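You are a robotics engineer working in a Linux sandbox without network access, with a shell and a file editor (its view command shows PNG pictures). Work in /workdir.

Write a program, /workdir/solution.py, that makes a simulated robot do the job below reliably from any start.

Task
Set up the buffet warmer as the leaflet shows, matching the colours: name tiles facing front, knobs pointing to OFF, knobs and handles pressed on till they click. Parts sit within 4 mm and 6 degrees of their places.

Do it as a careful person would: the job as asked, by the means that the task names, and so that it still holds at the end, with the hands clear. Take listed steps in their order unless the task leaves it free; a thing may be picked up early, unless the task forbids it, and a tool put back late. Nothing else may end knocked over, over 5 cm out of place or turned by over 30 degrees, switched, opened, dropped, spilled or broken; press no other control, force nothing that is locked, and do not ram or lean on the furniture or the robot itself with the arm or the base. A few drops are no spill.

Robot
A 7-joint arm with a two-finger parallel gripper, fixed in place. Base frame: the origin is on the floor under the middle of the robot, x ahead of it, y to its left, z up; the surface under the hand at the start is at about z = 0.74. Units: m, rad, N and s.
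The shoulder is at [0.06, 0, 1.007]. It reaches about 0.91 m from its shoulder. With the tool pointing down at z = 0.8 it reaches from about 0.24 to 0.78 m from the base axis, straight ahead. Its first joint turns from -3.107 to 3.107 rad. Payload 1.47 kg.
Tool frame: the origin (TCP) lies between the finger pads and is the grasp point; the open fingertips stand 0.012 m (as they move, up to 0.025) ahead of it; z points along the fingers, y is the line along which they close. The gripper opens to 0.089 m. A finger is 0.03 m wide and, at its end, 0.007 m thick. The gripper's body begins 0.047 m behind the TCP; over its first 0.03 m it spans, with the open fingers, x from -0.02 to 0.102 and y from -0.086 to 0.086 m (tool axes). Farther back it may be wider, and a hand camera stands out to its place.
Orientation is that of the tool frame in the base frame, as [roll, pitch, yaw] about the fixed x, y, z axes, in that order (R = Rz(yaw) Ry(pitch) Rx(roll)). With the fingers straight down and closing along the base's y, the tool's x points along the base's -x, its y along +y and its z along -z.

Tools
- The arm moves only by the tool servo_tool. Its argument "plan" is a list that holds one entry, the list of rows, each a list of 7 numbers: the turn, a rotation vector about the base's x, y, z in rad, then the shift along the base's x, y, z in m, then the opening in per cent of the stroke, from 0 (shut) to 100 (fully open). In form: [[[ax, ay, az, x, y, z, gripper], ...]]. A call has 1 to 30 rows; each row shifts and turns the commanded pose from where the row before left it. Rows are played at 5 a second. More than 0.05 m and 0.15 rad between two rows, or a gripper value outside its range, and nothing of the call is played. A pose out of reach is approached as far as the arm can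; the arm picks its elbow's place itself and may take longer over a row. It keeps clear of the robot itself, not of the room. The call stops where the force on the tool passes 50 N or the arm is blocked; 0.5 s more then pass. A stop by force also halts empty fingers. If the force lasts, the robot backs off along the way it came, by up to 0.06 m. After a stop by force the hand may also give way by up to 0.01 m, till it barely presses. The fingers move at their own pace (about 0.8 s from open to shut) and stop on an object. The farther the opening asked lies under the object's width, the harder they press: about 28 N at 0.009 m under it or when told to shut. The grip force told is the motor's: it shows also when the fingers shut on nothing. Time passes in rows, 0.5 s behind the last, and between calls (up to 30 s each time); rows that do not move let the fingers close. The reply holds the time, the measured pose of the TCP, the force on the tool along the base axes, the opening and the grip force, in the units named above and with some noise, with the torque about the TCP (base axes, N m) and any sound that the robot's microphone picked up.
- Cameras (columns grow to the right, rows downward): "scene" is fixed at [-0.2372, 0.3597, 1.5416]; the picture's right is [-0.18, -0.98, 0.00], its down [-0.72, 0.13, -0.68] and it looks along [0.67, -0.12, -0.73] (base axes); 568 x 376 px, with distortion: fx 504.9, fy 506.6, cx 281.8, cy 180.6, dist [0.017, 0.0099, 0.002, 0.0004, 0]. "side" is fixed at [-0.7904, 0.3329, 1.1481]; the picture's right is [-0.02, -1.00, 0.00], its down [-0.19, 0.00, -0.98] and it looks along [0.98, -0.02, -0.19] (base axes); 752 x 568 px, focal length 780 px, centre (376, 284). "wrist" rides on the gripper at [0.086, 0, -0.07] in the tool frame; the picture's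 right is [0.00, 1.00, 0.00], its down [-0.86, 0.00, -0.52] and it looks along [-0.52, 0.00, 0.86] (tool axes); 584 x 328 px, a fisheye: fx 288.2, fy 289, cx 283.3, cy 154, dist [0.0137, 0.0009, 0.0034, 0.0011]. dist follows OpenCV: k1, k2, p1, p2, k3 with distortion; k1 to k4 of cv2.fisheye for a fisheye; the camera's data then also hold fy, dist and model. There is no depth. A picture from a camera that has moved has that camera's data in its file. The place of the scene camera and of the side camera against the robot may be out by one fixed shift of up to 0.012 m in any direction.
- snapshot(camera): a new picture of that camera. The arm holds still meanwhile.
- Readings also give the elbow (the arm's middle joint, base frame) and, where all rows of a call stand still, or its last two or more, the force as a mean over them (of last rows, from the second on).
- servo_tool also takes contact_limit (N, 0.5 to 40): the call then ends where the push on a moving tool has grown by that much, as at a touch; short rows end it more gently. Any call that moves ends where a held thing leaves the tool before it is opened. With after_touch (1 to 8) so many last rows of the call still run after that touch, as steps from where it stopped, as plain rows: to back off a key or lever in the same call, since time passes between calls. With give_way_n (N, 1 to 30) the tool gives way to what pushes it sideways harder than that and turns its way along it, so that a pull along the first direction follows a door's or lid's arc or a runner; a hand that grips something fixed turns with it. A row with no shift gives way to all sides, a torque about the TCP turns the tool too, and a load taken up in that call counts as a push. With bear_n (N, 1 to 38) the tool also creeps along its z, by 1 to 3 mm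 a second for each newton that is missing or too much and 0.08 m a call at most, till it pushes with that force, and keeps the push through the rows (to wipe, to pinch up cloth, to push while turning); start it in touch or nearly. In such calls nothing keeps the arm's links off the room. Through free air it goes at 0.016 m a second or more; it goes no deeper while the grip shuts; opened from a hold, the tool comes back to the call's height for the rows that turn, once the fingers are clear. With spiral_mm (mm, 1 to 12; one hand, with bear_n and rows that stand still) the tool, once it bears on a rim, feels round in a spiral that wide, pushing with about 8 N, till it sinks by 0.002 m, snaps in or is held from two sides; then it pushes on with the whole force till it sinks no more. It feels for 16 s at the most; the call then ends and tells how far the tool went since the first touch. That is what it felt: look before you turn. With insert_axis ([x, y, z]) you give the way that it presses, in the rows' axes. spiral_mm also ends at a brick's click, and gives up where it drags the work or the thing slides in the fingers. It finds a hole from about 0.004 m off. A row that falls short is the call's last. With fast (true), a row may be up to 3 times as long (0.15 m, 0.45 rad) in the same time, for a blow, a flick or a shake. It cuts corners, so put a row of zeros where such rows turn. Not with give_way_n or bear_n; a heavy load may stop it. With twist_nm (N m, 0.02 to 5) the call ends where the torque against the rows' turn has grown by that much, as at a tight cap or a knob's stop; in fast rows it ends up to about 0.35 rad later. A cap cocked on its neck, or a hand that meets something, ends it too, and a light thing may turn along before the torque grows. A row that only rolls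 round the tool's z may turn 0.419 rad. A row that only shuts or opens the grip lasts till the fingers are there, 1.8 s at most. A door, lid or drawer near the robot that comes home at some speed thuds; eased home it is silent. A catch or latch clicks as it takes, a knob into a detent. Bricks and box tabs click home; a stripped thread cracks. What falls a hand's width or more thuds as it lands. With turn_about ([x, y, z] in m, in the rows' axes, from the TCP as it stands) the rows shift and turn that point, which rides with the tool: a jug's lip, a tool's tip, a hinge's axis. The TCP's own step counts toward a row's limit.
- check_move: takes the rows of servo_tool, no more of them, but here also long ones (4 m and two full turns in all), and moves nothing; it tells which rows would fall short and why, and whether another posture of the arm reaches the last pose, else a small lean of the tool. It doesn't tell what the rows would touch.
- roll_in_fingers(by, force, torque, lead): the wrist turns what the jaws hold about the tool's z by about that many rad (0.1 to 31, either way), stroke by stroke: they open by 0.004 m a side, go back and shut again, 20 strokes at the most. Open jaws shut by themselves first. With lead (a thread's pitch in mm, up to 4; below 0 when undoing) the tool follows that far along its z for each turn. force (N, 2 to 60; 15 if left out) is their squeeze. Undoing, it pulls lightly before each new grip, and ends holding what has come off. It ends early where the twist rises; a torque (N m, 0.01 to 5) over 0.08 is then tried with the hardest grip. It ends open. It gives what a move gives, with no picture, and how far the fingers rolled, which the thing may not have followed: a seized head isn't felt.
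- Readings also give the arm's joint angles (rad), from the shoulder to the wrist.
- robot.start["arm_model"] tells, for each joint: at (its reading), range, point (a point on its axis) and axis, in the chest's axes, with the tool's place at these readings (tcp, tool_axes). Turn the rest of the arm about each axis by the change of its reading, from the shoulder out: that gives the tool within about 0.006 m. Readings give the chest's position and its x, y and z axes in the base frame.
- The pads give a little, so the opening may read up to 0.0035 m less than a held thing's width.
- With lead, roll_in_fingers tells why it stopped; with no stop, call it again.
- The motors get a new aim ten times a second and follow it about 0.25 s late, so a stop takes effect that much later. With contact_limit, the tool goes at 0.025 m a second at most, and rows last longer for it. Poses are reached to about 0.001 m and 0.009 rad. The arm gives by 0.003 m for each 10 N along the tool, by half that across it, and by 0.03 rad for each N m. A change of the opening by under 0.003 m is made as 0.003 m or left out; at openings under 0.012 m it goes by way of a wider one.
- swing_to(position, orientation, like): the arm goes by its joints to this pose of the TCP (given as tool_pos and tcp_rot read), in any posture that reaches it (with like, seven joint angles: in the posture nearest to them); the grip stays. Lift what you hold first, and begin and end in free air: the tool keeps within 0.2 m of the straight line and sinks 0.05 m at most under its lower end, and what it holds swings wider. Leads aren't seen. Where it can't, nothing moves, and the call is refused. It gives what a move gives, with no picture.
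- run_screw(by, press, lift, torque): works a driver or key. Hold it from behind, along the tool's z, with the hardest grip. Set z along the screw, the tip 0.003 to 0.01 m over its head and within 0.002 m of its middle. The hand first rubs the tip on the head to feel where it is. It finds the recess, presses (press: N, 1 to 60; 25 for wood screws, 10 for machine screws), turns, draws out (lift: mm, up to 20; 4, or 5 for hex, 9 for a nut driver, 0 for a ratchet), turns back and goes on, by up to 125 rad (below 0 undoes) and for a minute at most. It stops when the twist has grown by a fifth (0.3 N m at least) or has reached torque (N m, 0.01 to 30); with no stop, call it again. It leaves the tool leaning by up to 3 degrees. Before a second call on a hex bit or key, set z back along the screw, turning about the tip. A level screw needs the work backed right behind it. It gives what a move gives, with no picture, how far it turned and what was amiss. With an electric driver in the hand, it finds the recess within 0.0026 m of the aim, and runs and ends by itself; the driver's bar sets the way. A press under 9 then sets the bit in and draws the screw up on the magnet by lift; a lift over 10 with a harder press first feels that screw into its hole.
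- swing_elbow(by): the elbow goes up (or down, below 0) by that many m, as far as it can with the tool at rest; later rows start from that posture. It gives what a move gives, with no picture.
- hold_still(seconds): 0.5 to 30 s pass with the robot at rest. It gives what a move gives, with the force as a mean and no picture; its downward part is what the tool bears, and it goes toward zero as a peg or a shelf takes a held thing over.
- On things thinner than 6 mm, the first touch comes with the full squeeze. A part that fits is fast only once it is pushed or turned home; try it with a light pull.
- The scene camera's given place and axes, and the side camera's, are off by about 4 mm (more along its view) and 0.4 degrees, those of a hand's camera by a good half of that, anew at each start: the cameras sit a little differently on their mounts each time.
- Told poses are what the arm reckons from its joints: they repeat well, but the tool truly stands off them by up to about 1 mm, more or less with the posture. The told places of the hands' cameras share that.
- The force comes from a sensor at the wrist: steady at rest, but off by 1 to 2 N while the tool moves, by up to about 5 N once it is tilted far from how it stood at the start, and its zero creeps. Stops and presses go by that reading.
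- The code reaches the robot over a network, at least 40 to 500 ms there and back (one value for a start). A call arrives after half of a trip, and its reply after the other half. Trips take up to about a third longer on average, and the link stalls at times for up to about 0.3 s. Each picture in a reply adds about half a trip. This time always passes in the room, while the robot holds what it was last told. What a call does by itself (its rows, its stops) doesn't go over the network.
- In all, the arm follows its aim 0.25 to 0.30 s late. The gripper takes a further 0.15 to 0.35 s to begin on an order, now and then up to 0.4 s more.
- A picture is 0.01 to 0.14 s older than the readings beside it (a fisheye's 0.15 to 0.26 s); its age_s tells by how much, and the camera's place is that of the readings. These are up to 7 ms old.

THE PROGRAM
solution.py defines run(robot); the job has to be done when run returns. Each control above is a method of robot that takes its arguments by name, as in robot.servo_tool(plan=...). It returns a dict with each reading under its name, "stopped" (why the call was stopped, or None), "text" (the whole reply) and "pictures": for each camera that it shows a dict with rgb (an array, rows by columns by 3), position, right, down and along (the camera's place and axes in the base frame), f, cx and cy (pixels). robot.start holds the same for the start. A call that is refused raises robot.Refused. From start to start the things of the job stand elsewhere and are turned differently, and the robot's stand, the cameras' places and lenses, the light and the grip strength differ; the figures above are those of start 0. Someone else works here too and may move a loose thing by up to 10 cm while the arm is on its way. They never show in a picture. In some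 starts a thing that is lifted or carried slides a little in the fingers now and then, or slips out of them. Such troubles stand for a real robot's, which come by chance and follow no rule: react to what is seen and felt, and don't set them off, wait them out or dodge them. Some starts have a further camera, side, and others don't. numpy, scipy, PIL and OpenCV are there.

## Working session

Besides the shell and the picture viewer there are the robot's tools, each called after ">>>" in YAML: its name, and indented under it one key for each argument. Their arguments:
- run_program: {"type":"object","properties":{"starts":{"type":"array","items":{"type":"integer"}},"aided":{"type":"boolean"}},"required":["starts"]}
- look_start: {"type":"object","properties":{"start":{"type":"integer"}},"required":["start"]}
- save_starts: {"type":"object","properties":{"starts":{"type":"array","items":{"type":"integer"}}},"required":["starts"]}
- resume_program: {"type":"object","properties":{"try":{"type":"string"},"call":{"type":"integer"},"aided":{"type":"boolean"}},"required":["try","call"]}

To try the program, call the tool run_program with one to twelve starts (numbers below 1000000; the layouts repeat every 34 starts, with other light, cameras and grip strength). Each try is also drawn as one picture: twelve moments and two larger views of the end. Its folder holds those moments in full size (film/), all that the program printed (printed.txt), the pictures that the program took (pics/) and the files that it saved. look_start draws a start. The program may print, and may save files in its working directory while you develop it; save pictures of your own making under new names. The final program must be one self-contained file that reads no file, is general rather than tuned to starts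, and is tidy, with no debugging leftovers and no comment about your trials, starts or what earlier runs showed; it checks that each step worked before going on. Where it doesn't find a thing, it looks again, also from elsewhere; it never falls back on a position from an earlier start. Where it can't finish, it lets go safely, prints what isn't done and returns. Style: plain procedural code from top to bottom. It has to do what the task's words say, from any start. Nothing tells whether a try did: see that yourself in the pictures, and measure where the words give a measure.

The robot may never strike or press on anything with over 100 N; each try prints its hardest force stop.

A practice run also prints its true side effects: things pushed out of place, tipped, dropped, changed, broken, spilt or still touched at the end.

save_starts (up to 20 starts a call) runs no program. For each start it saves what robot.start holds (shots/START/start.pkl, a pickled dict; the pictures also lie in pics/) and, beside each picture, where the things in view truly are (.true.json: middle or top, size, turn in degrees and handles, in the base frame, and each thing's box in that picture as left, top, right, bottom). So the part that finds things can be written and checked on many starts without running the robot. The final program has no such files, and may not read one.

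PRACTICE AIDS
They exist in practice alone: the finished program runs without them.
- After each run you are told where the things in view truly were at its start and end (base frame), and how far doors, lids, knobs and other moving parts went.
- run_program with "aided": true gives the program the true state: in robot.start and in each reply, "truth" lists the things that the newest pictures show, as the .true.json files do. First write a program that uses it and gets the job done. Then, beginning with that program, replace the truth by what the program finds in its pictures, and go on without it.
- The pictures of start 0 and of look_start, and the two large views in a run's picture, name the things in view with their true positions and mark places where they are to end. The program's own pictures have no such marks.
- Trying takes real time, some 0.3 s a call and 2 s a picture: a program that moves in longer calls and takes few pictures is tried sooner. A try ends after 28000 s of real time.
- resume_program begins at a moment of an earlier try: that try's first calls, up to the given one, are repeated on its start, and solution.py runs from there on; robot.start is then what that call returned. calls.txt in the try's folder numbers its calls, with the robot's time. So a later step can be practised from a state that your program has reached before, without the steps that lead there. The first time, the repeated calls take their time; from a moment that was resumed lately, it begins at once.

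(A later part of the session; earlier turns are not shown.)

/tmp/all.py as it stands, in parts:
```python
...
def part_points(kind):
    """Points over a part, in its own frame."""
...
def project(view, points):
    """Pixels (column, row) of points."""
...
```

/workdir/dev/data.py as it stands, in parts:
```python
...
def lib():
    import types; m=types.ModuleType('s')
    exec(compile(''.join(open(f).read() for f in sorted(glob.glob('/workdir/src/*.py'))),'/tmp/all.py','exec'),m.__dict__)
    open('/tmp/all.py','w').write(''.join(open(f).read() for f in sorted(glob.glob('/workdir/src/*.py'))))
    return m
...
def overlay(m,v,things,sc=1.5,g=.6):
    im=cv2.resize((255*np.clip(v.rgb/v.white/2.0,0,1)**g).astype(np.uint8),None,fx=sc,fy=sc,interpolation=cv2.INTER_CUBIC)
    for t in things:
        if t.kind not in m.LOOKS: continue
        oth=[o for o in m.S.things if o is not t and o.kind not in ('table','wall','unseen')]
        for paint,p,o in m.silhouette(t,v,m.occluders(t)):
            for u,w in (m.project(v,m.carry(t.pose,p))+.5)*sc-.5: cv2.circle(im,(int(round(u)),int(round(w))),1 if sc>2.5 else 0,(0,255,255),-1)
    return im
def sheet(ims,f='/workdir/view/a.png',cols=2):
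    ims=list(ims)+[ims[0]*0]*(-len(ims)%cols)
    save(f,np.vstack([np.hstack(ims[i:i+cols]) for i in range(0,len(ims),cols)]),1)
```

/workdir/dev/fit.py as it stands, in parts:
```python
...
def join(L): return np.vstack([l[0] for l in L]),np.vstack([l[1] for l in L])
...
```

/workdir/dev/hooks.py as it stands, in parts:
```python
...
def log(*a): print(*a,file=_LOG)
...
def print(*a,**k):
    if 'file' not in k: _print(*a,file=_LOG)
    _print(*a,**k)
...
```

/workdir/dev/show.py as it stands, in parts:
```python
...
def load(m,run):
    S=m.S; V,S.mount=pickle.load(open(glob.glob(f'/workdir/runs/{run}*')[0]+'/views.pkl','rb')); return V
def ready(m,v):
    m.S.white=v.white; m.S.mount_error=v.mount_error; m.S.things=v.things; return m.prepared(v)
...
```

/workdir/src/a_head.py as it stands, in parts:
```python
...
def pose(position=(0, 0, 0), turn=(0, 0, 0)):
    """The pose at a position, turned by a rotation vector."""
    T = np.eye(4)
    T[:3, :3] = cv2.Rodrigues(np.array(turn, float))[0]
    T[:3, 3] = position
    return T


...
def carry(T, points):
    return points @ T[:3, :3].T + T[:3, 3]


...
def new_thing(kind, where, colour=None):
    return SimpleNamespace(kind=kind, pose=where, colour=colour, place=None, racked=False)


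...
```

```bash
cd /workdir; for d in runs/013*; do echo == $d; grep -E "NEWPOS|left the|not where|not in the|has moved|known|refused|ended in" $d/log.txt | grep -v "NEWPOS.* \(78[0-9]\|803\|859\|794\|844\)\. *\] tilt [01] " | cut -c1-215 | sed 's/ warmer:0.00 table:0.00 leaflet:0.00//' | head -14; done
```

```text
== runs/013_start2
t68 known crock:0.45 crock:0.55 crock:0.69 lid:1.08 lid:1.07 lid:1.01 spoon:1.07 spoon:0.91 spoon:0.90 tile:0.91 tile:1.08 tile:1.02 handle:1.09 handle:1.09 knob:1.26 knob:1.26 kn
    swing ended in [ 0.8 -0.   0.4  1.4 -0.1  1.7 -0.1] wanted [ 1.3 -0.  -0.   1.4 -0.1  1.7 -0.1]
    t776 NEWPOS red name tile [224. 283. 774.] tilt 11 yaw -48.0 tool [326.5 163.5 809.5] was [array([219., 279., 774.])]
    t836 NEWPOS green name tile [284. 236. 774.] tilt 14 yaw -42.0 tool [217.9 290.1 981.4] was [array([270., 224., 774.])]
green tile: it is not where it was
t884 known crock:0.45 crock:0.55 crock:0.69 lid:1.08 lid:1.07 lid:1.01 spoon:1.07 spoon:0.91 spoon:0.90 tile:0.91 tile:1.08 handle:1.09 handle:1.09 knob:1.26 knob:1.26 knob:1.06 t
== runs/013_start27
t130 known crock:0.57 crock:0.60 lid:1.11 lid:1.10 lid:1.04 spoon:0.91 spoon:0.93 spoon:0.90 tile:0.80 tile:1.03 tile:1.13 handle:1.16 handle:1.12 knob:1.23 knob:1.22 knob:1.06 cr
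    t598 NEWPOS white heat knob [319. 415. 789.] tilt 41 yaw -50.0 tool [324.5 398.9 821.6] was [array([210., 374., 750.]), array([264., 347., 750.]), array([309., 283., 750.])]
a knob: it has moved
a knob: it is not where it was
t767 known crock:0.57 crock:0.60 lid:1.11 lid:1.10 lid:1.04 spoon:0.91 spoon:0.93 spoon:0.90 tile:0.80 tile:1.03 tile:1.13 handle:1.16 handle:1.12 knob:1.22 knob:1.06 crock:0.45 u
== runs/013_start3
t59 known crock:0.48 crock:0.77 crock:0.78 lid:1.27 lid:1.23 lid:1.22 spoon:1.00 spoon:1.09 spoon:1.09 tile:0.88 tile:1.03 tile:1.18 handle:1.21 handle:1.05 knob:1.20 knob:1.03 kn
a knob: it is not where it was
t180 known crock:0.48 crock:0.77 crock:0.78 lid:1.27 lid:1.23 lid:1.22 spoon:1.00 spoon:1.09 spoon:1.09 tile:0.88 tile:1.03 tile:1.18 handle:1.21 handle:1.05 knob:1.20 knob:0.85 k
a knob: it is not where it was
t339 known crock:0.48 crock:0.77 crock:0.78 lid:1.27 lid:1.23 lid:1.22 spoon:1.00 spoon:1.09 spoon:1.09 tile:0.88 tile:1.03 tile:1.18 handle:1.21 handle:1.05 knob:1.20 knob:1.19 k
    swing refused [-0.1 -0.4 -0.   2.4  0.5  0.9  1.9] [ 0.4  0.4  0.5  1.6 -0.4  0.7 -2.8]
== runs/013_start41
t58 known crock:0.50 crock:0.72 crock:0.80 lid:1.25 lid:1.21 lid:1.18 spoon:1.10 spoon:0.99 spoon:1.10 tile:1.01 tile:0.99 tile:1.22 handle:1.22 handle:1.06 knob:1.16 knob:1.08 kn
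a knob: it is not where it was
t275 known crock:0.50 crock:0.72 crock:0.80 lid:1.25 lid:1.21 lid:1.18 spoon:1.10 spoon:0.99 spoon:1.10 tile:1.01 tile:0.99 tile:1.22 handle:1.22 handle:1.06 knob:1.16 knob:1.08 k
a knob: it is not where it was
t302 known crock:0.50 crock:0.72 crock:0.80 lid:1.25 lid:1.21 lid:1.18 spoon:1.10 spoon:0.99 spoon:1.10 tile:1.01 tile:0.99 tile:1.22 handle:1.22 handle:1.06 knob:1.16 knob:1.08 k
a knob: it is not where it was
t329 known crock:0.50 crock:0.72 crock:0.80 lid:1.25 lid:1.21 lid:1.18 spoon:1.10 spoon:0.99 spoon:1.10 tile:1.01 tile:0.99 tile:1.22 handle:1.22 handle:1.06 knob:1.16 knob:1.08 k
    t442 NEWPOS red crock [390. 561. 778.] tilt 0 yaw 15.0 tool [397.1 569.9 890.8] was [array([448., 556., 778.])]
red crock: it is not where it was
t452 known crock:0.50 crock:0.80 lid:1.25 lid:1.21 lid:1.18 spoon:1.10 spoon:0.99 spoon:1.10 tile:1.01 tile:0.99 tile:1.22 handle:1.22 handle:1.06 knob:1.16 knob:1.08 knob:1.27 cr
    t1348 NEWPOS crock lid [719. 191. 863.] tilt 6 yaw 60.0 tool [716.3 191.9 907. ] was [array([629., 279., 859.])]
== runs/013_start47
t59 known crock:0.51 crock:0.84 crock:0.74 lid:1.21 lid:1.19 lid:1.15 spoon:0.95 spoon:0.90 spoon:1.10 tile:0.97 tile:0.98 tile:1.14 handle:1.43 handle:1.24 knob:1.06 knob:0.93 kn
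a handle: it is not where it was
t567 known crock:0.51 crock:0.84 crock:0.74 lid:1.21 lid:1.19 lid:1.15 spoon:0.95 spoon:0.90 spoon:1.10 tile:0.97 tile:0.98 tile:1.14 handle:1.43 knob:1.06 knob:0.93 knob:0.92 uns
== runs/013_start6
t53 known crock:0.51 crock:0.69 crock:0.73 lid:1.17 lid:1.16 lid:1.14 spoon:1.02 spoon:1.07 spoon:1.08 tile:0.94 tile:0.96 tile:0.93 handle:1.17 handle:0.99 knob:1.08 knob:1.00 kn
    t777 NEWPOS crock lid [623. 378. 863.] tilt 5 yaw 74.0 tool [625.8 379.7 904.8] was []
    t1070 NEWPOS crock lid [712. 292. 863.] tilt 8 yaw 75.0 tool [712.7 290.8 908.5] was [array([623., 378., 863.])]
    t1136 play {} asked [-3.1 -2.6  0.4] went [-4.1 -2.6  0.8] F [-1.2  0.2  1.1] gap 0.0 | stopped in row 2: the held thing left the tool; the commande 
a lid: it is not in the fingers
t1244 known crock:0.51 crock:0.69 crock:0.73 lid:1.17 lid:1.14 spoon:1.02 spoon:1.07 spoon:1.08 tile:0.94 tile:0.96 tile:0.93 handle:1.17 handle:0.99 knob:1.08 knob:1.00 knob:0.86
```

```bash
cd /workdir; grep -A14 "TAKE crock" runs/013_start41/log.txt | grep -vE "^--" | cut -c1-170 | sed -n 1,50p; grep -h -B3 "TRUE placed" runs/013_start{2,3,6}/log.txt | grep -A1 "fit crock" | cut -c1-150 | grep -v "^--"
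```

```text
t385 TAKE crock yellow cost 0.7 w7 grip z [-0.1 -0.  -1. ] x [-0.  1. -0.] at [-333.9  -64.1    0. ] r[ 0.   0.  -0.8] [0.9 0.3 0.  1.9 0.1 0.9 0.1]
    v43 fit crock 0.44 d [0.8 0.9 0.2] t [0. 0. 0.] [-333.1  -63.2    0.2] r[ 0.   0.  -0.8]
    v44 fit crock 0.38 d [-0.1  0.2  0.4] t [0. 0. 0.] [-333.3  -63.     0.5] r[ 0.   0.  -0.8]
    t409 play {} asked [0. 0. 0.] went [-0.1  0.2  0.1] F [-0.1  0.4 -0.4] gap 7.7 |  
    v45 fit crock 0.32 d [-2.1  0.   0.4] t [ 0. -1. -0.] in hand
      TRUE in hand-est [-0.2  2.4  0.1] yaw 91.9 tilt 0
    v46 fit crock 0.31 d [-2.1 -0.   0.7] t [-0.  -1.1 -0. ] in hand
      TRUE in hand-est [0.7 2.9 0.1] yaw 91.5 tilt 0
    v46 fit warmer 0.89 d [-0.1  0.2  0.1] t [ 0.   0.  -0.1] [-0.  0.  0.] r[0. 0. 0.]
      above -0.0
    t431 NEWPOS yellow crock [545. 364. 803.] tilt 0 yaw 32.0 tool [567.1 325.7 846.1] was []
    v47 fit crock 0.41 d [ 1.9 -0.2  1. ] t [0.1 0.  0. ] [-123.1    0.2   26.1] r[  0.1   0.  -15.1]
      TRUE placed-est [ 2.1 -0.5 -0.4] yaw 91.2 tilt 0
t434 TAKE crock red cost 0.7 w7 grip z [-0.1  0.  -1. ] x [-0. -1. -0.] at [-328.1   69.9    0. ] r[ 0.   0.  -0.8] [ 1.1  0.7 -0.   1.2 -0.1  1.2 -0.2]
    t442 NEWPOS red crock [390. 561. 778.] tilt 0 yaw 15.0 tool [397.1 569.9 890.8] was [array([448., 556., 778.])]
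    v48 fit crock 0.00 d [3.5 0.9 0. ] t [0. 0. 0.] [-324.7   70.8    0. ] r[ 0.   0.  -0.8]
red crock: it is not where it was
t452 known warmer:0.00 table:0.00 leaflet:0.00 crock:0.50 crock:0.80 lid:1.25 lid:1.21 lid:1.18 spoon:1.10 spoon:0.99 spoon:1.10 tile:1.01 tile:0.99 tile:1.22 handle:1.22
t452 TAKE crock red cost 0.7 w7 grip z [-0.1  0.  -1. ] x [-0. -1. -0.] at [-373.    32.8    0. ] r[ 0.   0.  -0.8] [ 1.2  0.7 -0.   1.2 -0.1  1.2  0.1]
    v52 fit crock 0.57 d [0.7 0.5 0.2] t [ 0.  0. -0.] [-372.3   33.2    0.2] r[ 0.   0.  -0.8]
    v53 fit crock 0.66 d [-0.2 -0.   0.6] t [ 0.  0. -0.] [-372.5   33.2    0.8] r[ 0.   0.  -0.8]
    t475 play {} asked [0. 0. 0.] went [0.1 0.  0. ] F [ 0.8 -0.5 -0.2] gap 7.7 |  
    v54 fit crock 0.64 d [-2.   0.   1.1] t [ 0.  -0.8 -0. ] in hand
      TRUE in hand-est [ 0.3 -0.7  1.3] yaw 60.2 tilt 0
    v55 fit crock 0.64 d [-1.9 -0.   4.5] t [-0. -1. -0.] in hand
      TRUE in hand-est [ 0.3 -1.   4.7] yaw 59.1 tilt 0
    v55 fit warmer 0.75 d [0.1 0.5 0.4] t [ 0.  0. -0.] [0. 0. 0.] r[0. 0. 0.]
      above 4.4
      above 4.3
      above 6.2
      above 7.7
      above 4.3
      above 6.0
t616 TAKE crock green cost 0.7 w7 grip z [-0.1  0.  -1. ] x [-0. -1. -0.] at [-335.  -223.7    0. ] r[ 0.   0.  -0.8] [ 1.3 -0.2  0.   2.5 -0.1  0.9  0. ]
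    v58 fit crock 0.69 d [0.5 0.7 0.4] t [0. 0. 0.] [-334.5 -223.1    0.4] r[ 0.   0.  -0.8]
    v59 fit crock 0.78 d [-0.2 -0.1  0.5] t [0. 0. 0.] [-334.7 -223.2    0.9] r[ 0.   0.  -0.8]
    t638 play {} asked [0. 0. 0.] went [ 0.2 -0.1  0. ] F [ 1.2 -0.4 -0.6] gap 7.7 |  
    v60 fit crock 0.67 d [-2.7  0.   0.9] t [-0.  -0.9  0. ] in hand
      TRUE in hand-est [-1.3 -1.7  1.1] yaw -55.9 tilt 0
    v61 fit crock 0.61 d [-2.6  0.   1.2] t [-0.  -0.8 -0. ] in hand
      TRUE in hand-est [-0.8 -1.9  0.9] yaw -55.6 tilt 0
    v61 fit warmer 0.67 d [0.5 0.6 0.2] t [ 0.   0.  -0.1] [0. 0. 0.] r[ 0.  0. -0.]
      above 1.3
    t662 NEWPOS green crock [722. 192. 803.] tilt 0 yaw -145.0 tool [700.1 232.  847.3] was []
    v62 fit crock 0.70 d [-1.8 -0.   1.2] t [ 0.1 -0.2  0. ] [123.8   0.4  26.3] r[  0.1  -0.1 -45.1]
      TRUE placed-est [-1.7 -0.7 -0.5] yaw -55.8 tilt 0
t665 TAKE lid None cost 0.0 w29 grip z [ 0. -0. -1.] x [-0.  1. -0.] at [ 259.4 -231.     0. ] r[ 0.   0.  -0.8] [-0.1  0.5 -0.   1.6  0.   1.   0.1]
    v63 fit lid 0.82 d [1.9 0.6 0.1] t [0. 0. 0.] [ 261.4 -230.5    0.1] r[ 0.   0.  -0.8]
    v40 fit crock 0.40 d [ 1.5 -2.3  1.1] t [0.  0.2 0. ] [-123.8   -3.2   25.3] r[  0.3   0.1 135. ]
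      TRUE placed-est [ 2.4 -1.9 -0.4] yaw 92.8 tilt 0
    v45 fit crock 0.69 d [ 1.9 -0.8  1.2] t [ 0.2  0.3 -0. ] [ 1.9 -1.8 25.5] r[  0.4  -0.2 150. ]
      TRUE placed-est [ 3.1 -0.2 -0.5] yaw 49.7 tilt 0
    v50 fit crock 0.71 d [-1.2  0.3  0.1] t [ 0.  -0.5 -0. ] [123.3  -0.7  24.7] r[ -0.6  -0.2 149.9]
      TRUE placed-est [-1.8  0.6 -0.9] yaw 7.8 tilt 0
    v44 fit crock 0.40 d [ 2.3  1.  -0.1] t [-0. -0. -0.] [-122.2    2.4   25.4] r[ -0.   -0.  -15.1]
      TRUE placed-est [ 3.2  1.  -1.5] yaw -70.7 tilt 0
    v49 fit crock 0.75 d [-2.2  0.5  1.1] t [-0.  -0.3  0. ] [-1.9  1.9 26. ] r[  0.   -0.3 -15.1]
      TRUE placed-est [-2.   0.1 -0.9] yaw 172.3 tilt 0
    v54 fit crock 0.67 d [-1.   1.3  1.4] t [-0.  -0.1 -0. ] [124.4   2.3  26.1] r[  0.   -0.1 -60.1]
      TRUE placed-est [-0.5  1.2 -0.7] yaw -97.7 tilt 0
    v35 fit crock 0.41 d [3.1 0.9 1.3] t [ 0.1  0.2 -0. ] [-121.4    2.    25.6] r[ 0.1  0.2 -0. ]
      TRUE placed-est [ 1.8  0.1 -0.9] yaw -122.9 tilt 0
    v40 fit crock 0.70 d [-0.8  0.7  0.6] t [-0.1 -0.1 -0. ] [-0.5  2.4 25.9] r[ -0.   -0.1 -30. ]
      TRUE placed-est [-2.  -0.5 -1.8] yaw -67.9 tilt 0
    v45 fit crock 0.74 d [ 1.9 -2.   0.3] t [0.5 0.2 0. ] [127.6  -1.4  25.5] r[  0.4   0.4 -60.1]
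      TRUE placed-est [ 0.5 -2.1 -1.8] yaw -166.8 tilt 0
```

```bash
cd /workdir; sed -n 2,62p runs/013_start47/log.txt | cut -c1-200 | awk '/above/{printf "%s ",$2; next}{print}'; echo; echo ==27; sed -n '/TAKE knob/,$p' runs/013_start27/log.txt | cut -c1-200 | awk '/above/{printf "%s ",$2; next}{print}' | head -52
```

```text
t59 TAKE handle None cost 0.2 w17 grip z [-0.2  0.  -1. ] x [-1.   0.   0.2] at [  21.6 -211.4    0. ] r[0. 0. 5.] [ 0.5  0.3 -0.   2.1 -0.2  0.8  1.3]
    v11 fit handle 0.73 d [-1.2 -0.8  0. ] t [0. 0. 0.] [  20.4 -212.2    0. ] r[0. 0. 5.]
    v12 fit handle 0.60 d [-2.4 -0.1  0.1] t [ 0.  0. -0.] [  18.  -212.4    0.1] r[0. 0. 5.]
    t107 play {} asked [0. 0. 0.] went [ 0.2  0.  -0.7] F [ 0.   0.1 -0.1] gap 18.0 |  
    v13 fit handle 0.23 d [ 1.7 -0.  -0. ] t [-0.  -0.2  0. ] in hand
    v14 fit handle 0.32 d [ 2.5 -0.   1.9] t [ 0.   0.1 -0. ] in hand
    v14 fit warmer 0.95 d [ 0.3 -0.   0.1] t [0. 0. 0.] [-0.  0.  0.] r[0. 0. 0.]
24.3 25.2 25.1 14.9 17.2 18.6 21.3 22.2 25.9 26.1 25.7 25.6 25.5 25.6 25.5 25.5 25.7 25.6 25.9 a handle: it does not go into its seat
    v15 fit handle 0.52 d [1.8 0.  6.1] t [ 0.  3. -0.] in hand
    v15 fit warmer 0.94 d [-0.2  0.1 -0. ] t [ 0.  0. -0.] [ 0. -0.  0.] r[0. 0. 0.]
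15.0 16.3 19.2 18.8 21.6 24.9 15.0 16.0 16.1 19.4 22.4 26.7 26.2 26.2 26.5 26.0 26.6 25.8 26.2 a handle: it does not go into its seat
    v16 fit handle 0.43 d [ 1.8 -0.   3.2] t [0.  1.5 0. ] in hand
    v16 fit warmer 0.94 d [-0.1 -0.2 -0.1] t [0. 0. 0.] [-0. -0.  0.] r[ 0.  0. -0.]
16.3 18.9 21.1 23.8 25.8 25.0 21.1 22.9 25.6 26.9 
==27
t249 TAKE knob None cost 1.8 w30 grip z [-0.4  0.4 -0.9] x [ 0.6 -0.6 -0.5] at [ -13.9 -196.1    0. ] r[ 0.   0.  37.4] [ 0.5 -0.  -0.   2.5  0.7  0.9  0.9]
    v30 fit knob 0.47 d [ 3.8  0.8 -0. ] t [0. 0. 0.] [ -10.1 -195.3   -0. ] r[ 0.   0.  37.4]
    v31 fit knob 0.38 d [ 0.4  0.2 -0. ] t [0. 0. 0.] [  -9.7 -195.1   -0. ] r[ 0.   0.  39.2]
    t280 play {} asked [0. 0. 0.] went [0. 0. 0.] F [-0.2  0.6  0.9] gap 28.3 |  
    v32 fit knob 0.34 d [-0.4  0.   0.1] t [ 0.  -0.9 -0. ] in hand
      TRUE in hand-est [-1.3 -0.5  2.9] yaw -4.8 tilt 0
    v33 fit knob 0.63 d [ 0.3 -0.  -0.2] t [ 0.  -0.4  0. ] in hand
      TRUE in hand-est [-1.3  0.1  2.9] yaw -4.9 tilt 1
    v33 fit warmer 0.66 d [ 1.7  0.5 -1.8] t [ 0.  0. -0.] [0. 0. 0.] r[0. 0. 0.]
12.1 11.1 12.5 9.5 12.5 12.7 11.7 12.7 12.4 9.4 12.7 12.6 12.7 12.5 11.2 12.7 12.4 12.6 12.7 a knob: it does not go into its seat
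    v34 fit knob 0.65 d [0.3 0.  0.3] t [-0.  -0.1  0. ] in hand
      TRUE in hand-est [-0.5  0.   3.6] yaw -4.8 tilt 1
    v34 fit warmer 0.63 d [ 1.6  1.  -2. ] t [ 0.  0. -0.] [-0.  0.  0.] r[0. 0. 0.]
12.1 10.8 12.9 11.5 13.0 12.8 4.3 5.3 8.0 9.6 10.8 15.2 15.1 10.0 13.7 14.9 14.7 14.7 14.9 a knob: it does not go into its seat
    v35 fit knob 0.59 d [ 1.4 -0.   0.6] t [-0.  -0.1 -0. ] in hand
      TRUE in hand-est [-1.9  0.6  5.8] yaw -6.7 tilt 2
    v35 fit warmer 0.64 d [ 1.7  0.7 -2. ] t [0. 0. 0.] [-0.  0.  0.] r[ 0.  0. -0.]
14.7 14.6 14.6 14.7 13.6 14.6 14.7 14.5 14.6 5.6 7.3 10.4 12.0 15.0 16.1 14.7 15.9 15.0 15.7 a knob: it does not go into its seat
    t598 NEWPOS white heat knob [319. 415. 789.] tilt 41 yaw -50.0 tool [324.5 398.9 821.6] was [array([210., 374., 750.]), array([264., 347., 750.]), array([309., 283., 750.])]
t600 TAKE knob None cost 2.1 w30 grip z [-0.4  0.4 -0.9] x [ 0.6 -0.6 -0.5] at [-95.8 -96.2  45.7] r[-0.3  0.1 -0.1] [ 0.9 -0.1  0.   2.6  0.9  0.4  1.7]
    v36 fit knob 0.28 d [-1.9 -5.4 -0. ] t [0. 0. 0.] [ -97.7 -101.6   45.7] r[-0.3  0.1 -0.1]
a knob: it has moved
t615 TAKE knob None cost 1.8 w30 grip z [-0.4  0.4 -0.9] x [ 0.6 -0.6 -0.5] at [ -97.7 -101.6   45.7] r[-0.3  0.1 26.4] [0.7 0.  0.  2.4 0.8 0.7 1.3]
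    v37 fit knob 0.22 d [-1.8  1.9  0. ] t [0. 0. 0.] [-99.5 -99.7  45.7] r[-0.3  0.1 26.4]
a knob: it is not where it was
t767 known warmer:0.00 table:0.00 leaflet:0.00 crock:0.57 crock:0.60 lid:1.11 lid:1.10 lid:1.04 spoon:0.91 spoon:0.93 spoon:0.90 tile:0.80 tile:1.03 tile:1.13 handle:1.16 handle:1.12 knob:1.22 knob:1.
a knob: no grip reaches both it and its place
a knob: no grip reaches both it and its place
a knob: no grip reaches both it and its place
a knob: no grip reaches both it and its place
yellow crock: no grip reaches both it and its place
yellow crock: no grip reaches both it and its place
yellow crock: no grip reaches both it and its place
red crock: no grip reaches both it and its place
red crock: no grip reaches both it and its place
red crock: no grip reaches both it and its place
green crock: no grip reaches both it and its place
green crock: no grip reaches both it and its place
green crock: no grip reaches both it and its place
a lid: no grip reaches both it and its place
a lid: no grip reaches both it and its place
a lid: no grip reaches both it and its place
a lid: no grip reaches both it and its place
a lid: no grip reaches both it and its place
a lid: no grip reaches both it and its place
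a lid: no grip reaches both it and its place
a lid: no grip reaches both it and its place
a lid: no grip reaches both it and its place
yellow tile: no grip reaches both it and its place
yellow tile: no grip reaches both it and its place
yellow tile: no grip reaches both it and its place
red tile: no grip reaches both it and its place
```

```bash
cd /workdir; python dev/show.py 013_start47 12 13 14 15 16 17 -s 1.6 -c 3 -z 260; sed -n 28,50p runs/013_start47/calls.txt | tr '\n' ';'
```

```text
28 88.5 s servo_tool;29 93.7 s swing_to;30 95.1 s servo_tool;31 95.5 s snapshot;32 97.5 s servo_tool;33 97.8 s snapshot;34 99.4 s servo_tool;35 100.7 s servo_tool;36 102.9 s servo_tool;37 104.2 s servo_tool;38 105.5 s servo_tool;39 107.3 s servo_tool;40 107.7 s snapshot;41 109.1 s servo_tool;42 110.8 s servo_tool;43 113.9 s servo_tool;44 116.3 s swing_to;45 117.8 s servo_tool;46 118.1 s snapshot;47 119.5 s servo_tool;48 121.1 s servo_tool;49 122.3 s servo_tool;50 123.8 s servo_tool;
```

View /workdir/view/a.png

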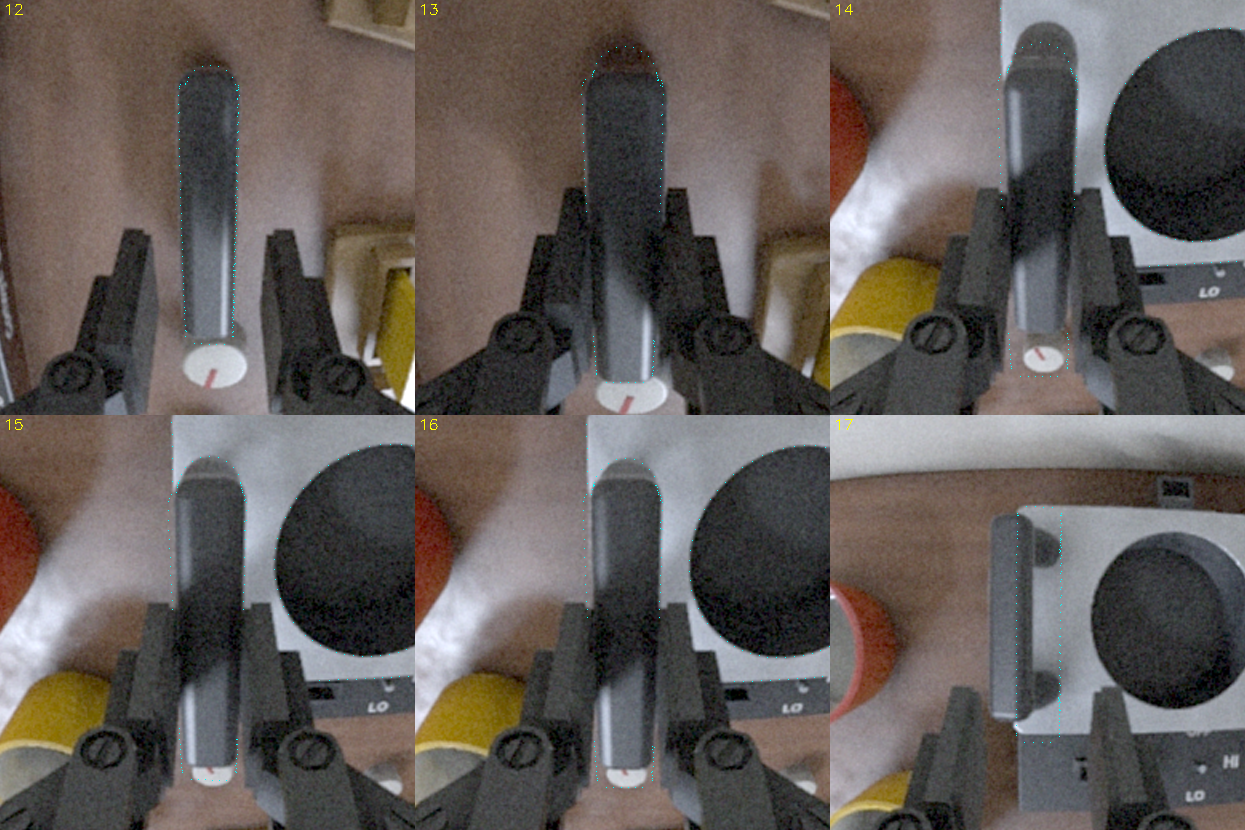

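```bash
cd /workdir; cat > dev/slides.py <<'E'
import sys,re,glob,numpy as np
for d in sys.argv[1:]:
    txt=open(d+'/log.txt').read(); print('==',d)
    for blk in re.split(r'\n(?=t\d+ TAKE)',txt)[1:]:
        h=blk.split('\n')[0]; T=re.findall(r'TRUE in hand-est \[(.*?)\] yaw (\S+) tilt (\d+)',blk); F=re.findall(r'v(\d+) fit \w+ (\S+) d \[(.*?)\] t \[(.*?)\] in hand',blk)
        ab=re.findall(r'above (\S+)',blk); pl=re.findall(r'TRUE placed-est \[(.*?)\] yaw (\S+) tilt (\d+)',blk); sn=re.findall(r"bear_n': (\d+).*snap",blk)
        f=lambda s:' '.join(s.split())
        print(' '.join(h.split()[2:4])[:9].ljust(9),'v'+F[0][0] if F else '',' | '.join('%s y%s t%s'%(f(a),b if 'knob' in h or 'tile' in h or 'spoon' in h else '',c) for a,b,c in T[:2]),'FIT',' | '.join('%s %s r%s'%(s,f(a).replace('-0. ','').replace(' 0. ',' '),b.split()[1]) for _,s,a,b in F[:2]),'AB',' '.join(ab[:7]),'+%d'%(len(ab)-7) if len(ab)>7 else '',sn or '')
E
python dev/slides.py runs/013_start{41,2,3,6}
```

```text
== runs/013_start41
handle No v13  FIT 0.46 1.8 -2.5 r0.5 | 0.58 2.6 -4. r1.3 AB -0.2  ['20']
handle No v18  FIT 0.29 -2. -0.3 r-3.3 | 0.30 1.9 -5.3 r1. AB 0.6  ['20']
knob None v23 0.9 0.6 -0.6 y1.1 t0 | 0.3 -0.7 -0.1 y1.1 t0 FIT 0.33 -0.8 -0.7 r-0.4 | 0.67 -0.4 -1.1 r-1.3 AB 1.2  ['20']
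knob None   FIT  AB   
knob None   FIT  AB   
knob None   FIT  AB   
knob None v40 0.3 0.3 1.1 y-1.3 t0 | 0.2 0.5 0.4 y-1.7 t0 FIT 0.22 0.1 0. r0.1 | 0.23 0.5 -0.5 r0.3 AB 2.0  ['20']
crock yel v45 -0.2 2.4 0.1 y t0 | 0.7 2.9 0.1 y t0 FIT 0.32 -2.1 0.4 r-1. | 0.31 -2.1 0.7 r-1.1 AB -0.0  
crock red   FIT  AB   
crock red v54 0.3 -0.7 1.3 y t0 | 0.3 -1. 4.7 y t0 FIT 0.64 -2. 1.1 r-0.8 | 0.64 -1.9 4.5 r-1. AB 4.4 4.3 6.2 7.7 4.3 6.0 7.2 +17 
crock gre v60 -1.3 -1.7 1.1 y t0 | -0.8 -1.9 0.9 y t0 FIT 0.67 -2.7 0.9 r-0.9 | 0.61 -2.6 1.2 r-0.8 AB 1.3  
lid None  v65 -2.1 0.6 -1.1 y t0 | -1.2 0.3 0.2 y t0 FIT 0.58 -0.5 -1.1 r0.8 | 0.52 1.3 -0.5 r2.8 AB -0.8  
lid None  v70 -0.8 0.7 0.6 y t0 | -2.2 1.2 8.4 y t0 FIT 0.71 1. 0.1 r1.5 | 0.57 -1. 7.9 r0.5 AB 8.3 8.1 8.1 8.3 8.6 8.5 8.2 +50 
lid None  v76 -3.3 0.8 8.8 y t0 | -2.9 0.4 9.5 y t0 FIT 0.55 -0.8 6.9 r2.5 | 0.62 -1.8 8.3 r1.5 AB 9.0 9.0 9.1 8.9 8.8 9.1 9.0 +50 
tile yell v82 -0.4 -0.7 0.1 y-0.4 t1 | -0.6 -0.7 0.1 y0.1 t0 FIT 0.00 0. 0. r0. | 0.93 0.3 -1.2 r0. AB 0.1  
tile red  v87 1.8 0.4 0.3 y-0.0 t0 | 1.6 0.5 0.2 y0.1 t0 FIT 0.66 0.3 -0.1 r-0. | 0.77 0.3 -0. r0.5 AB 0.3  
tile gree v92 -0.7 0.4 0.5 y0.0 t1 | -0.4 0.6 0.4 y0.0 t1 FIT 0.54 -0.9 0.2 r0.2 | 0.50 -0.4 0.2 r0. AB 0.1  
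spoon yel v97 0.6 0.5 0.7 y0.1 t0 | 1. 0.6 0.9 y0.1 t0 FIT 0.72 4.2 -0.3 r1.5 | 0.42 2.3 0.4 r1.1 AB -4.5  
spoon red v102 -0.1 1. 1.3 y-0.0 t0 | 0.4 1.3 1.4 y0.1 t0 FIT 0.66 -1.6 -0.2 r-0.6 | 0.74 0. -0.6 r-0.2 AB -3.2  
spoon gre v107 0.5 0.4 1. y0.3 t0 | 0.8 0.4 0.7 y0.3 t1 FIT 0.74 -1.4 -0.9 r-0.7 | 0.82 0.6 0.7 r0.5 AB -3.5  
== runs/013_start2
handle No v13  FIT 0.36 0. -1.8 r-0.7 | 0.62 0.2 0.1 r-0.8 AB 1.5  ['20']
handle No v18  FIT 0.33 -0.2 -0.4 r1.7 | 0.47 2.3 -1.3 r1.8 AB 9.0 10.4 0.9  ['20']
knob None v23 -1.3 0.2 1.6 y0.6 t0 | -0.6 0.9 1.1 y0.7 t0 FIT 0.39 -0.4 -0.1 r-0.7 | 0.35 0.7 -0.1 r0.3 AB 2.1  ['25']
knob None v28 -1. -0.7 1.5 y0.8 t0 | -1.3 0.3 1.2 y0.8 t0 FIT 0.34 -0.7 -0.2 r-0.8 | 0.33 0.4 -0.4 r0.3 AB 2.2  ['20']
knob None v33 -1. 0.6 1.3 y-2.0 t0 | 0.2 -0.3 0.8 y-2.2 t0 FIT 0.28 0. 0. r-0.1 | 0.78 2.2 -1.4 r1.2 AB 2.1  ['25']
crock yel v38 -0.1 -2.9 1. y t0 | 0.3 -3.2 0.9 y t0 FIT 0.42 -1.6 0.7 r-0.9 | 0.34 -1.4 1.1 r-0.7 AB 1.1  
crock red v43 0.7 -2.5 1.9 y t0 | 0.4 -2.9 2.7 y t0 FIT 0.66 -2. 1.9 r-1.3 | 0.62 -1.6 2.2 r-1.2 AB 2.2  
crock gre v48 -1. 2.2 1.7 y t0 | -0.4 1.1 1.1 y t0 FIT 0.63 -2.7 2.1 r-1.3 | 0.56 -2.5 1.8 r-1.1 AB 0.7  
lid None  v53 -1.2 -0.2 0.6 y t0 | -1. -0.5 1.4 y t0 FIT 0.65 1. 0.7 r2.3 | 0.53 0.3 1. r1.3 AB 0.3  
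lid None  v58 -2. 0.2 1.1 y t0 | -1.9 -0.5 1.7 y t0 FIT 0.68 1. 0.7 r3.2 | 0.54 0. 0.7 r1.6 AB 0.7  
lid None  v63 -2.1 -0.7 1.4 y t0 | -2. -0.3 1.5 y t0 FIT 0.63 0.5 0.9 r2.2 | 0.42 0.2 1. r1.8 AB -0.1  
tile yell v68 -0.7 0.1 0.9 y-0.2 t0 | -0.6 0.3 0. y-0.2 t0 FIT 0.00 0. 0. r0. | 0.88 -0.4 -1.2 r-0.6 AB 0.0  
tile red  v73 -2.2 0.1 1.5 y0.2 t1 | -3.4 0.1 1.2 y0.5 t1 FIT 0.75 -1.9 -0.8 r-1.7 | 0.76 -3.3 0.7 r-1.3 AB -0.2  
tile gree   FIT  AB   
tile gree v82 -1.5 -0.2 1.1 y-0.0 t1 | -1.6 0.3 0.2 y0.6 t0 FIT 0.85 -1.4 -0. r-0.8 | 0.53 -2.2 0.7 r-1.7 AB -0.4  
spoon yel v87 -0.9 0.9 2.3 y1.3 t0 | -0.3 -0.1 2.6 y1.0 t1 FIT 0.57 -3.9 1.3 r-2. | 0.57 0.8 0. r-0.5 AB -2.9  
spoon red v92 -0.6 0.4 2.4 y-0.6 t0 | -1.1 -0.1 2.7 y-0.5 t0 FIT 0.77 0.3 0.4 r-0.2 | 0.87 -0.9 0.7 r-0.6 AB -2.7  
spoon gre v97 -0.9 0.5 1.3 y0.1 t0 | -1.4 -0.1 1.2 y-0.0 t0 FIT 0.69 1.1 0.9 r0.9 | 0.87 -1.1 0.1 r-0.5 AB -4.0  
== runs/013_start3
handle No v13  FIT 0.28 -1.2 0.1 r-2.6 | 0.51 0.7 -3.2 r1.1 AB -0.3  ['20']
knob None   FIT  AB   
knob None v22 0.8 0.2 1.6 y-4.6 t0 | 1.1 -0.4 1.4 y-4.6 t1 FIT 0.29 0. 0.5 r-0.5 | 0.62 1.1 0.4 r0.4 AB 3.2  ['20']
knob None v27 -1.1 1. 1.4 y0.3 t0 | -0.7 0.9 1.5 y0.5 t0 FIT 0.59 -0.1 1.3 r0.7 | 0.71 0.6 0. r0.3 AB 10.9 12.0 10.9 2.9  ['20']
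knob None   FIT  AB   
knob None v37 0.8 0.6 1.5 y-0.1 t1 | -0. 0.9 1.9 y0.3 t0 FIT 0.19 -2.2 -2. r-1.7 | 0.43 0.6 0.2 r1.4 AB 10.7 12.3 2.9  ['20']
crock yel v42 0.3 2.5 0.6 y t0 | 1.6 4. 0.6 y t0 FIT 0.37 -2.2 0.7 r-1.1 | 0.32 -1.8 0.9 r-1. AB -0.2  
crock red v47 -0.4 -2.3 2. y t0 | -0.1 -1.5 2.3 y t0 FIT 0.65 -2.8 1.6 r-1.4 | 0.64 -2.5 1.7 r-1.4 AB 1.0  
crock gre v52 -0.1 -1.6 1.7 y t0 | 0.9 -1.8 1.8 y t0 FIT 0.69 -1.6 1.6 r-0.8 | 0.59 -2. 1.8 r-0.8 AB 1.3  
lid None  v57 -1.4 1. 0.4 y t0 | -1.1 0.2 0.8 y t0 FIT 0.43 -0.7 -2.7 r-4.1 | 0.50 0.6 0.2 r1.3 AB 4.7 -0.7  
lid None  v62 -1.6 0.4 1.2 y t0 | -1.5 0.8 1.3 y t0 FIT 0.71 0.8 1.1 r2.6 | 0.49 0.3 0.9 r1.4 AB 6.8 6.5 0.7  
lid None  v67 -1. 1.1 1.6 y t0 | -1. 0.5 1. y t0 FIT 0.72 0.2 -0.2 r1.1 | 0.56 0.5 0. r1.1 AB -0.2  
tile yell v72 -1.6 -0.5 1.1 y-0.2 t0 | -0.6 -0.4 1.2 y0.3 t0 FIT 0.68 -2.9 -0.4 r-1.5 | 0.36 -3.8 -0.7 r-2.2 AB -0.1  
tile red  v77 0.6 0.1 0.9 y-0.6 t0 | 0. 0.1 1.1 y0.2 t1 FIT 0.47 1.2 -0.6 r0.7 | 0.85 1.3 -0.8 r1.7 AB 0.0  
tile gree v82 -0. 0.6 1. y-0.0 t0 | 0.2 -0.7 1.3 y-0.0 t0 FIT 0.23 1.7 -0.7 r1. | 0.63 -1.5 1.8 r-1.7 AB 0.4  
spoon yel v87 -1.1 -0.9 2.2 y-2.4 t0 | -2.2 -0.8 3. y-2.7 t0 FIT 0.42 -6.7 4.4 r-3.5 | 0.49 -2.7 1.9 r-0.3 AB 30.6 31.3 31.3 31.3 10.5 4.2 -3.8  
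spoon red v92 -1.4 -0.3 2.4 y0.8 t0 | -0.9 -0.8 2.4 y1.2 t0 FIT 0.36 -6.9 3.1 r-3.3 | 0.67 -1.8 2.2 r-0.5 AB -2.1  
spoon gre v97 -0.1 -0.8 1.6 y0.1 t0 | -0.2 -0.4 1.9 y-0.1 t0 FIT 0.57 2.1 0.8 r1.6 | 0.72 0.2 -0.3 r-0.7 AB -2.2  
== runs/013_start6
handle No v13  FIT 0.34 0.7 -1.9 r-2.4 | 0.25 7.1 -9.2 r7.9 AB 8.5 10.1 9.2 0.5  ['20']
knob None v18 -2.6 -0.1 2.5 y-5.8 t0 | -2.1 -0.5 2. y-5.1 t0 FIT 0.22 -0.7 -0.3 r-0.7 | 0.53 0.8 -1.2 r3.5 AB 5.9 10.4 11.2 11.1 2.2  ['16']
knob None v23 -1.4 0.1 2.1 y-4.7 t0 | -1.3 -0.3 1.8 y-4.9 t0 FIT 0.36 -0.3 -0.2 r-0.2 | 0.52 1. -0.3 r2.2 AB 2.4  ['20']
knob None v28 -0.7 0.2 0.6 y0.0 t0 | -0.7 0.1 1.8 y0.4 t0 FIT 0.26 -5.8 -1.3 r-10.5 | 0.37 0.6 -0.6 r0.9 AB 10.0 11.6 10.1 2.4  ['25']
crock yel v33 -0. 2.1 2.1 y t0 | 0.8 2. 1.9 y t0 FIT 0.32 -1.9 1.6 r-1. | 0.32 -2.2 2.2 r-1.1 AB 1.4  
crock red v38 0.9 -1.8 2. y t0 | -0.3 -2.2 0.8 y t0 FIT 0.66 0.1 -0.1 r-0.5 | 0.64 0.6 -0.3 r-0.2 AB 0.2  
crock gre v43 -0.6 1.7 0.3 y t2 | -0.2 1.8 0. y t2 FIT 0.59 -4. -0.4 r-2.4 | 0.42 -3.9 -0.3 r-2.8 AB 0.1  
lid None  v48 -3.6 -0.4 1.5 y t0 | -3.6 -0.6 6.8 y t1 FIT 0.45 -1.1 0.7 r0.2 | 0.37 -3.4 3.5 r-7. AB 10.7 5.8 6.1 5.7 5.6 5.9 6.0 +50 
lid None  v54 -5.3 -1.9 12.5 y t6 | -4.9 -2.4 12.5 y t5 FIT 0.32 0.1 4.8 r2.3 | 0.36 0.1 5.6 r1.5 AB 15.5 15.2 15.4 16.6 15.1 15.6 16.6 +50 
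lid None  v60 -2.5 -0.5 1.3 y t0 | -2. 0.1 10.8 y t6 FIT 0.70 -0.3 -0.7 r0.7 | 0.33 -0.3 6.5 r-0.8 AB 13.2 12.8 12.3 14.2 11.8 11.5  
```

```bash
cd /workdir; grep -A3 "TAKE knob" runs/013_start41/log.txt | cut -c1-175 | sed -n 6,16p; cat > dev/mshow.py <<'E'
# mshow.py zoom scale cols run:v,v run:v,v ... (n prefix: no outline)
from show import *
m=lib(); z,sc,cols=int(sys.argv[1]),float(sys.argv[2]),int(sys.argv[3]); ims=[]
for arg in sys.argv[4:]:
    run,vs=arg.split(':'); V=load(m,run)
    for k in vs.split(','):
        bare=k[0]=='n'; k=int(k.lstrip('n')); v=ready(m,V[k]); T=[]
        for kind,col,P0,P in v.fits:
            c=[t for t in v.things if t.kind==kind and t.colour==col]
            h=[x for x in c if x.is_held]
            t=h[0] if h else min(c,key=lambda t:np.linalg.norm(t.pose[:3,3]-P0[:3,3])) if c else m.new_thing(kind,P,col)
            t.pose=P
            if not any(t is x for x in T): T.append(t)
        im=overlay(m,v,[] if bare else T,sc)
        if z:
            c=m.project(v,m.carry(T[0].pose,m.part_points(T[0].kind)).mean(0)) if T else np.array([283,200])
            o=(np.clip(c-z/2,0,[584-z,328-z])*sc).astype(int); n=int(z*sc)-1; im=im[o[1]:o[1]+n,o[0]:o[0]+n].copy()
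        cv2.putText(im,run.split('start')[-1]+':%d'%k,(3,14),0,.5,(255,255,0),1); ims.append(im)
sheet(ims,cols=cols)
E
python dev/mshow.py 100 3.1 4 013_start41:26,27 013_start3:20,21,22,23 013_start6:16,17,18,19,21,22
```

```text
t247 TAKE knob None cost 2.4 w30 grip z [ 0.  -0.3 -0.9] x [-0.   0.9 -0.3] at [-149.3 -171.6    0. ] r[  0.    0.  -52.5] [0.5 0.3 0.  2.  0.2 1.1 0.5]
    v26 fit knob 0.21 d [ 0.4  0.9 -0. ] t [0. 0. 0.] [-149.  -170.7   -0. ] r[  0.    0.  -52.5]
a knob: it is not where it was
t275 known warmer:0.00 table:0.00 leaflet:0.00 crock:0.50 crock:0.72 crock:0.80 lid:1.25 lid:1.21 lid:1.18 spoon:1.10 spoon:0.99 spoon:1.10 tile:1.01 tile:0.99 tile:1.22 handl
t275 TAKE knob None cost 2.4 w30 grip z [ 0.  -0.3 -0.9] x [-0.   0.9 -0.3] at [-149.4 -171.     0. ] r[  0.    0.  -52.5] [0.5 0.3 0.  2.  0.2 1.1 0.5]
    v30 fit knob 0.21 d [ 0.4  0.2 -0. ] t [ 0.  0. -0.] [-149.  -170.8   -0. ] r[  0.    0.  -52.5]
a knob: it is not where it was
t302 known warmer:0.00 table:0.00 leaflet:0.00 crock:0.50 crock:0.72 crock:0.80 lid:1.25 lid:1.21 lid:1.18 spoon:1.10 spoon:0.99 spoon:1.10 tile:1.01 tile:0.99 tile:1.22 handl
t302 TAKE knob None cost 2.4 w30 grip z [ 0.  -0.3 -0.9] x [-0.   0.9 -0.3] at [-149.2 -171.2    0. ] r[  0.    0.  -52.6] [0.5 0.3 0.  2.  0.2 1.1 0.5]
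    v34 fit knob 0.23 d [ 0.2  0.5 -0. ] t [0. 0. 0.] [-149.  -170.7   -0. ] r[  0.    0.  -52.6]
a knob: it is not where it was
```

View /workdir/view/a.png

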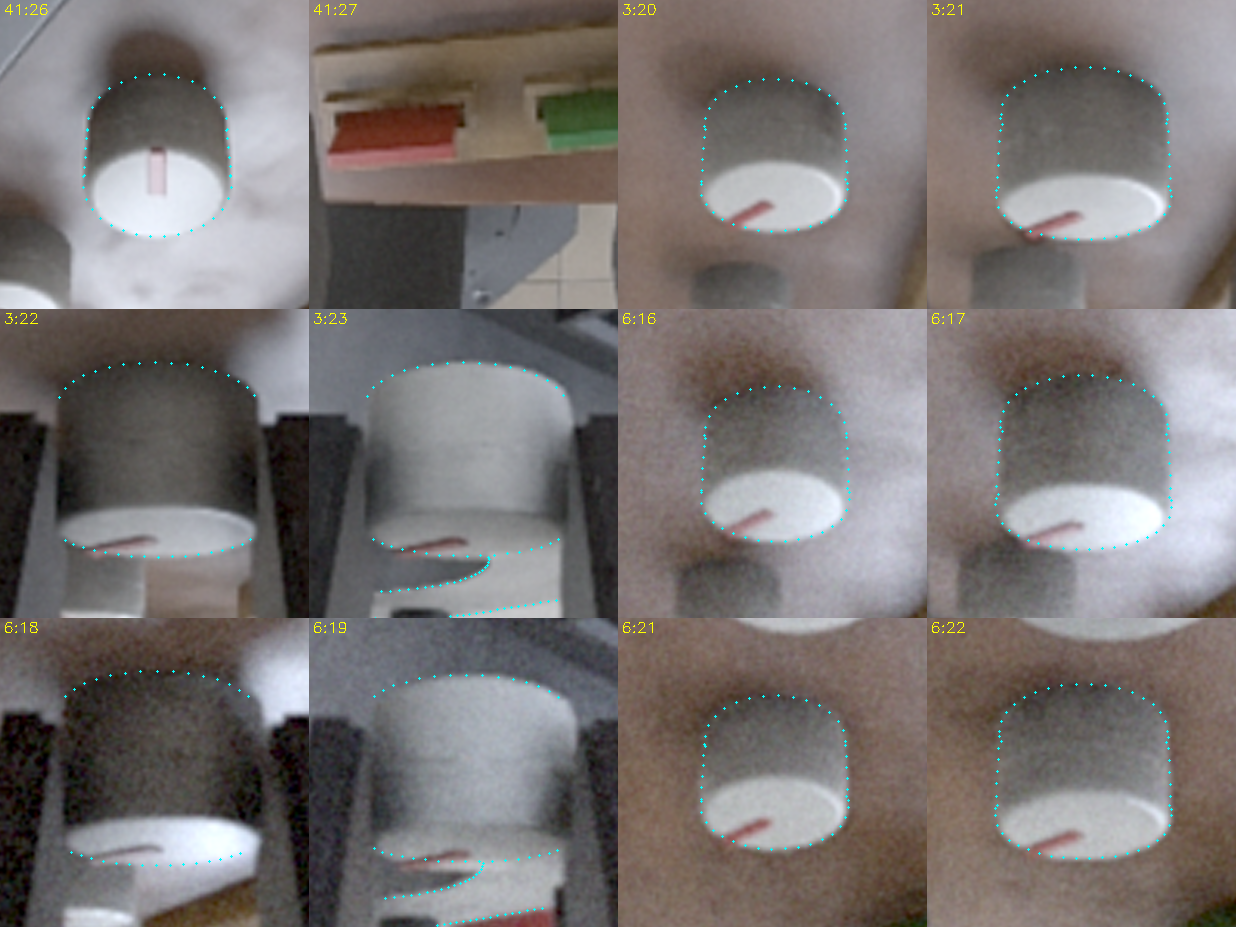

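```bash
cd /workdir; python dev/mshow.py 200 1.55 4 013_start6:46,47,48,49,58,59,60,61 013_start2:66,67,68,69; grep -A9 "TAKE tile" runs/013_start2/log.txt | cut -c1-220 | head -24
```

```text
t753 TAKE tile yellow cost 4.9 w6 grip z [ 0.2 -0.  -1. ] x [ 1.  -0.   0.2] at [ 38.1 228.   12. ] r[  0.    0.  175.5] [ 0.7 -0.4  0.   2.7 -0.2  0.8  1.7]
    v66 fit tile 0.69 d [-1.5 -0.3  0. ] t [0.  0.  0.9] [ 36.6 227.7  12. ] r[  0.    0.  176.4]
    v67 fit tile 0.50 d [ 0.2 -1.2 -0. ] t [ 0.   0.  -3.5] [ 36.8 226.6  12. ] r[  0.    0.  172.9]
    t776 NEWPOS red name tile [224. 283. 774.] tilt 11 yaw -48.0 tool [326.5 163.5 809.5] was [array([219., 279., 774.])]
    t776 play {} asked [0. 0. 0.] went [0. 0. 0.] F [0.1 0.  0. ] gap 6.0 |  
    v68 fit tile 0.00 d [0. 0. 0.] t [0. 0. 0.] in hand
      TRUE in hand-est [-0.7  0.1  0.9] yaw -0.2 tilt 0
    v69 fit tile 0.88 d [-0.4  0.  -1.2] t [-0.  -0.6 -0. ] in hand
      TRUE in hand-est [-0.6  0.3  0. ] yaw -0.2 tilt 0
    v69 fit warmer 0.64 d [-0.2 -0.7 -0.5] t [ 0.  0. -0.] [-0.  0.  0.] r[ 0.  0. -0.]
--
t803 TAKE tile red cost 0.6 w6 grip z [ 0.3  0.  -0.9] x [-0.9  0.  -0.3] at [188.1 217.4  12. ] r[  0.    0.  177.5] [ 1.3 -0.2  0.1  2.5 -0.3  1.  -0.8]
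    v71 fit tile 0.31 d [-0.7 -6.4  0. ] t [0. 0. 9.] [187.5 211.   12. ] r[  -0.    -0.  -173.5]
    v72 fit tile 0.30 d [ 1.1 -0.8 -0. ] t [ 0.   0.  -4.1] [188.5 210.2  12. ] r[  -0.    -0.  -177.6]
    t829 play {} asked [0. 0. 0.] went [-0.3 -0.2 -0.1] F [0.1 0.1 0. ] gap 6.0 |  
    v73 fit tile 0.75 d [-1.9 -0.  -0.8] t [-0.  -1.7  0. ] in hand
      TRUE in hand-est [-2.2  0.1  1.5] yaw 0.2 tilt 1
    t836 NEWPOS green name tile [284. 236. 774.] tilt 14 yaw -42.0 tool [217.9 290.1 981.4] was [array([270., 224., 774.])]
    v74 fit tile 0.76 d [-3.3 -0.   0.7] t [ 0.  -1.3  0. ] in hand
      TRUE in hand-est [-3.4  0.1  1.2] yaw 0.5 tilt 1
    v74 fit warmer 0.70 d [-1.5 -0.4 -0.8] t [ 0.   0.  -0.2] [-0.  0.  0.] r[ 0.  0. -0.]
--
t855 TAKE tile green cost 0.7 w6 grip z [ 0.3  0.  -0.9] x [-0.9  0.  -0.3] at [113.  222.3  12. ] r[  0.    0.  177.3] [ 1.1 -0.3  0.1  2.6 -0.4  1.  -1. ]
    v76 fit tile 0.00 d [0. 0. 0.] t [0. 0. 0.] [113.  222.3  12. ] r[  0.    0.  177.3]
```

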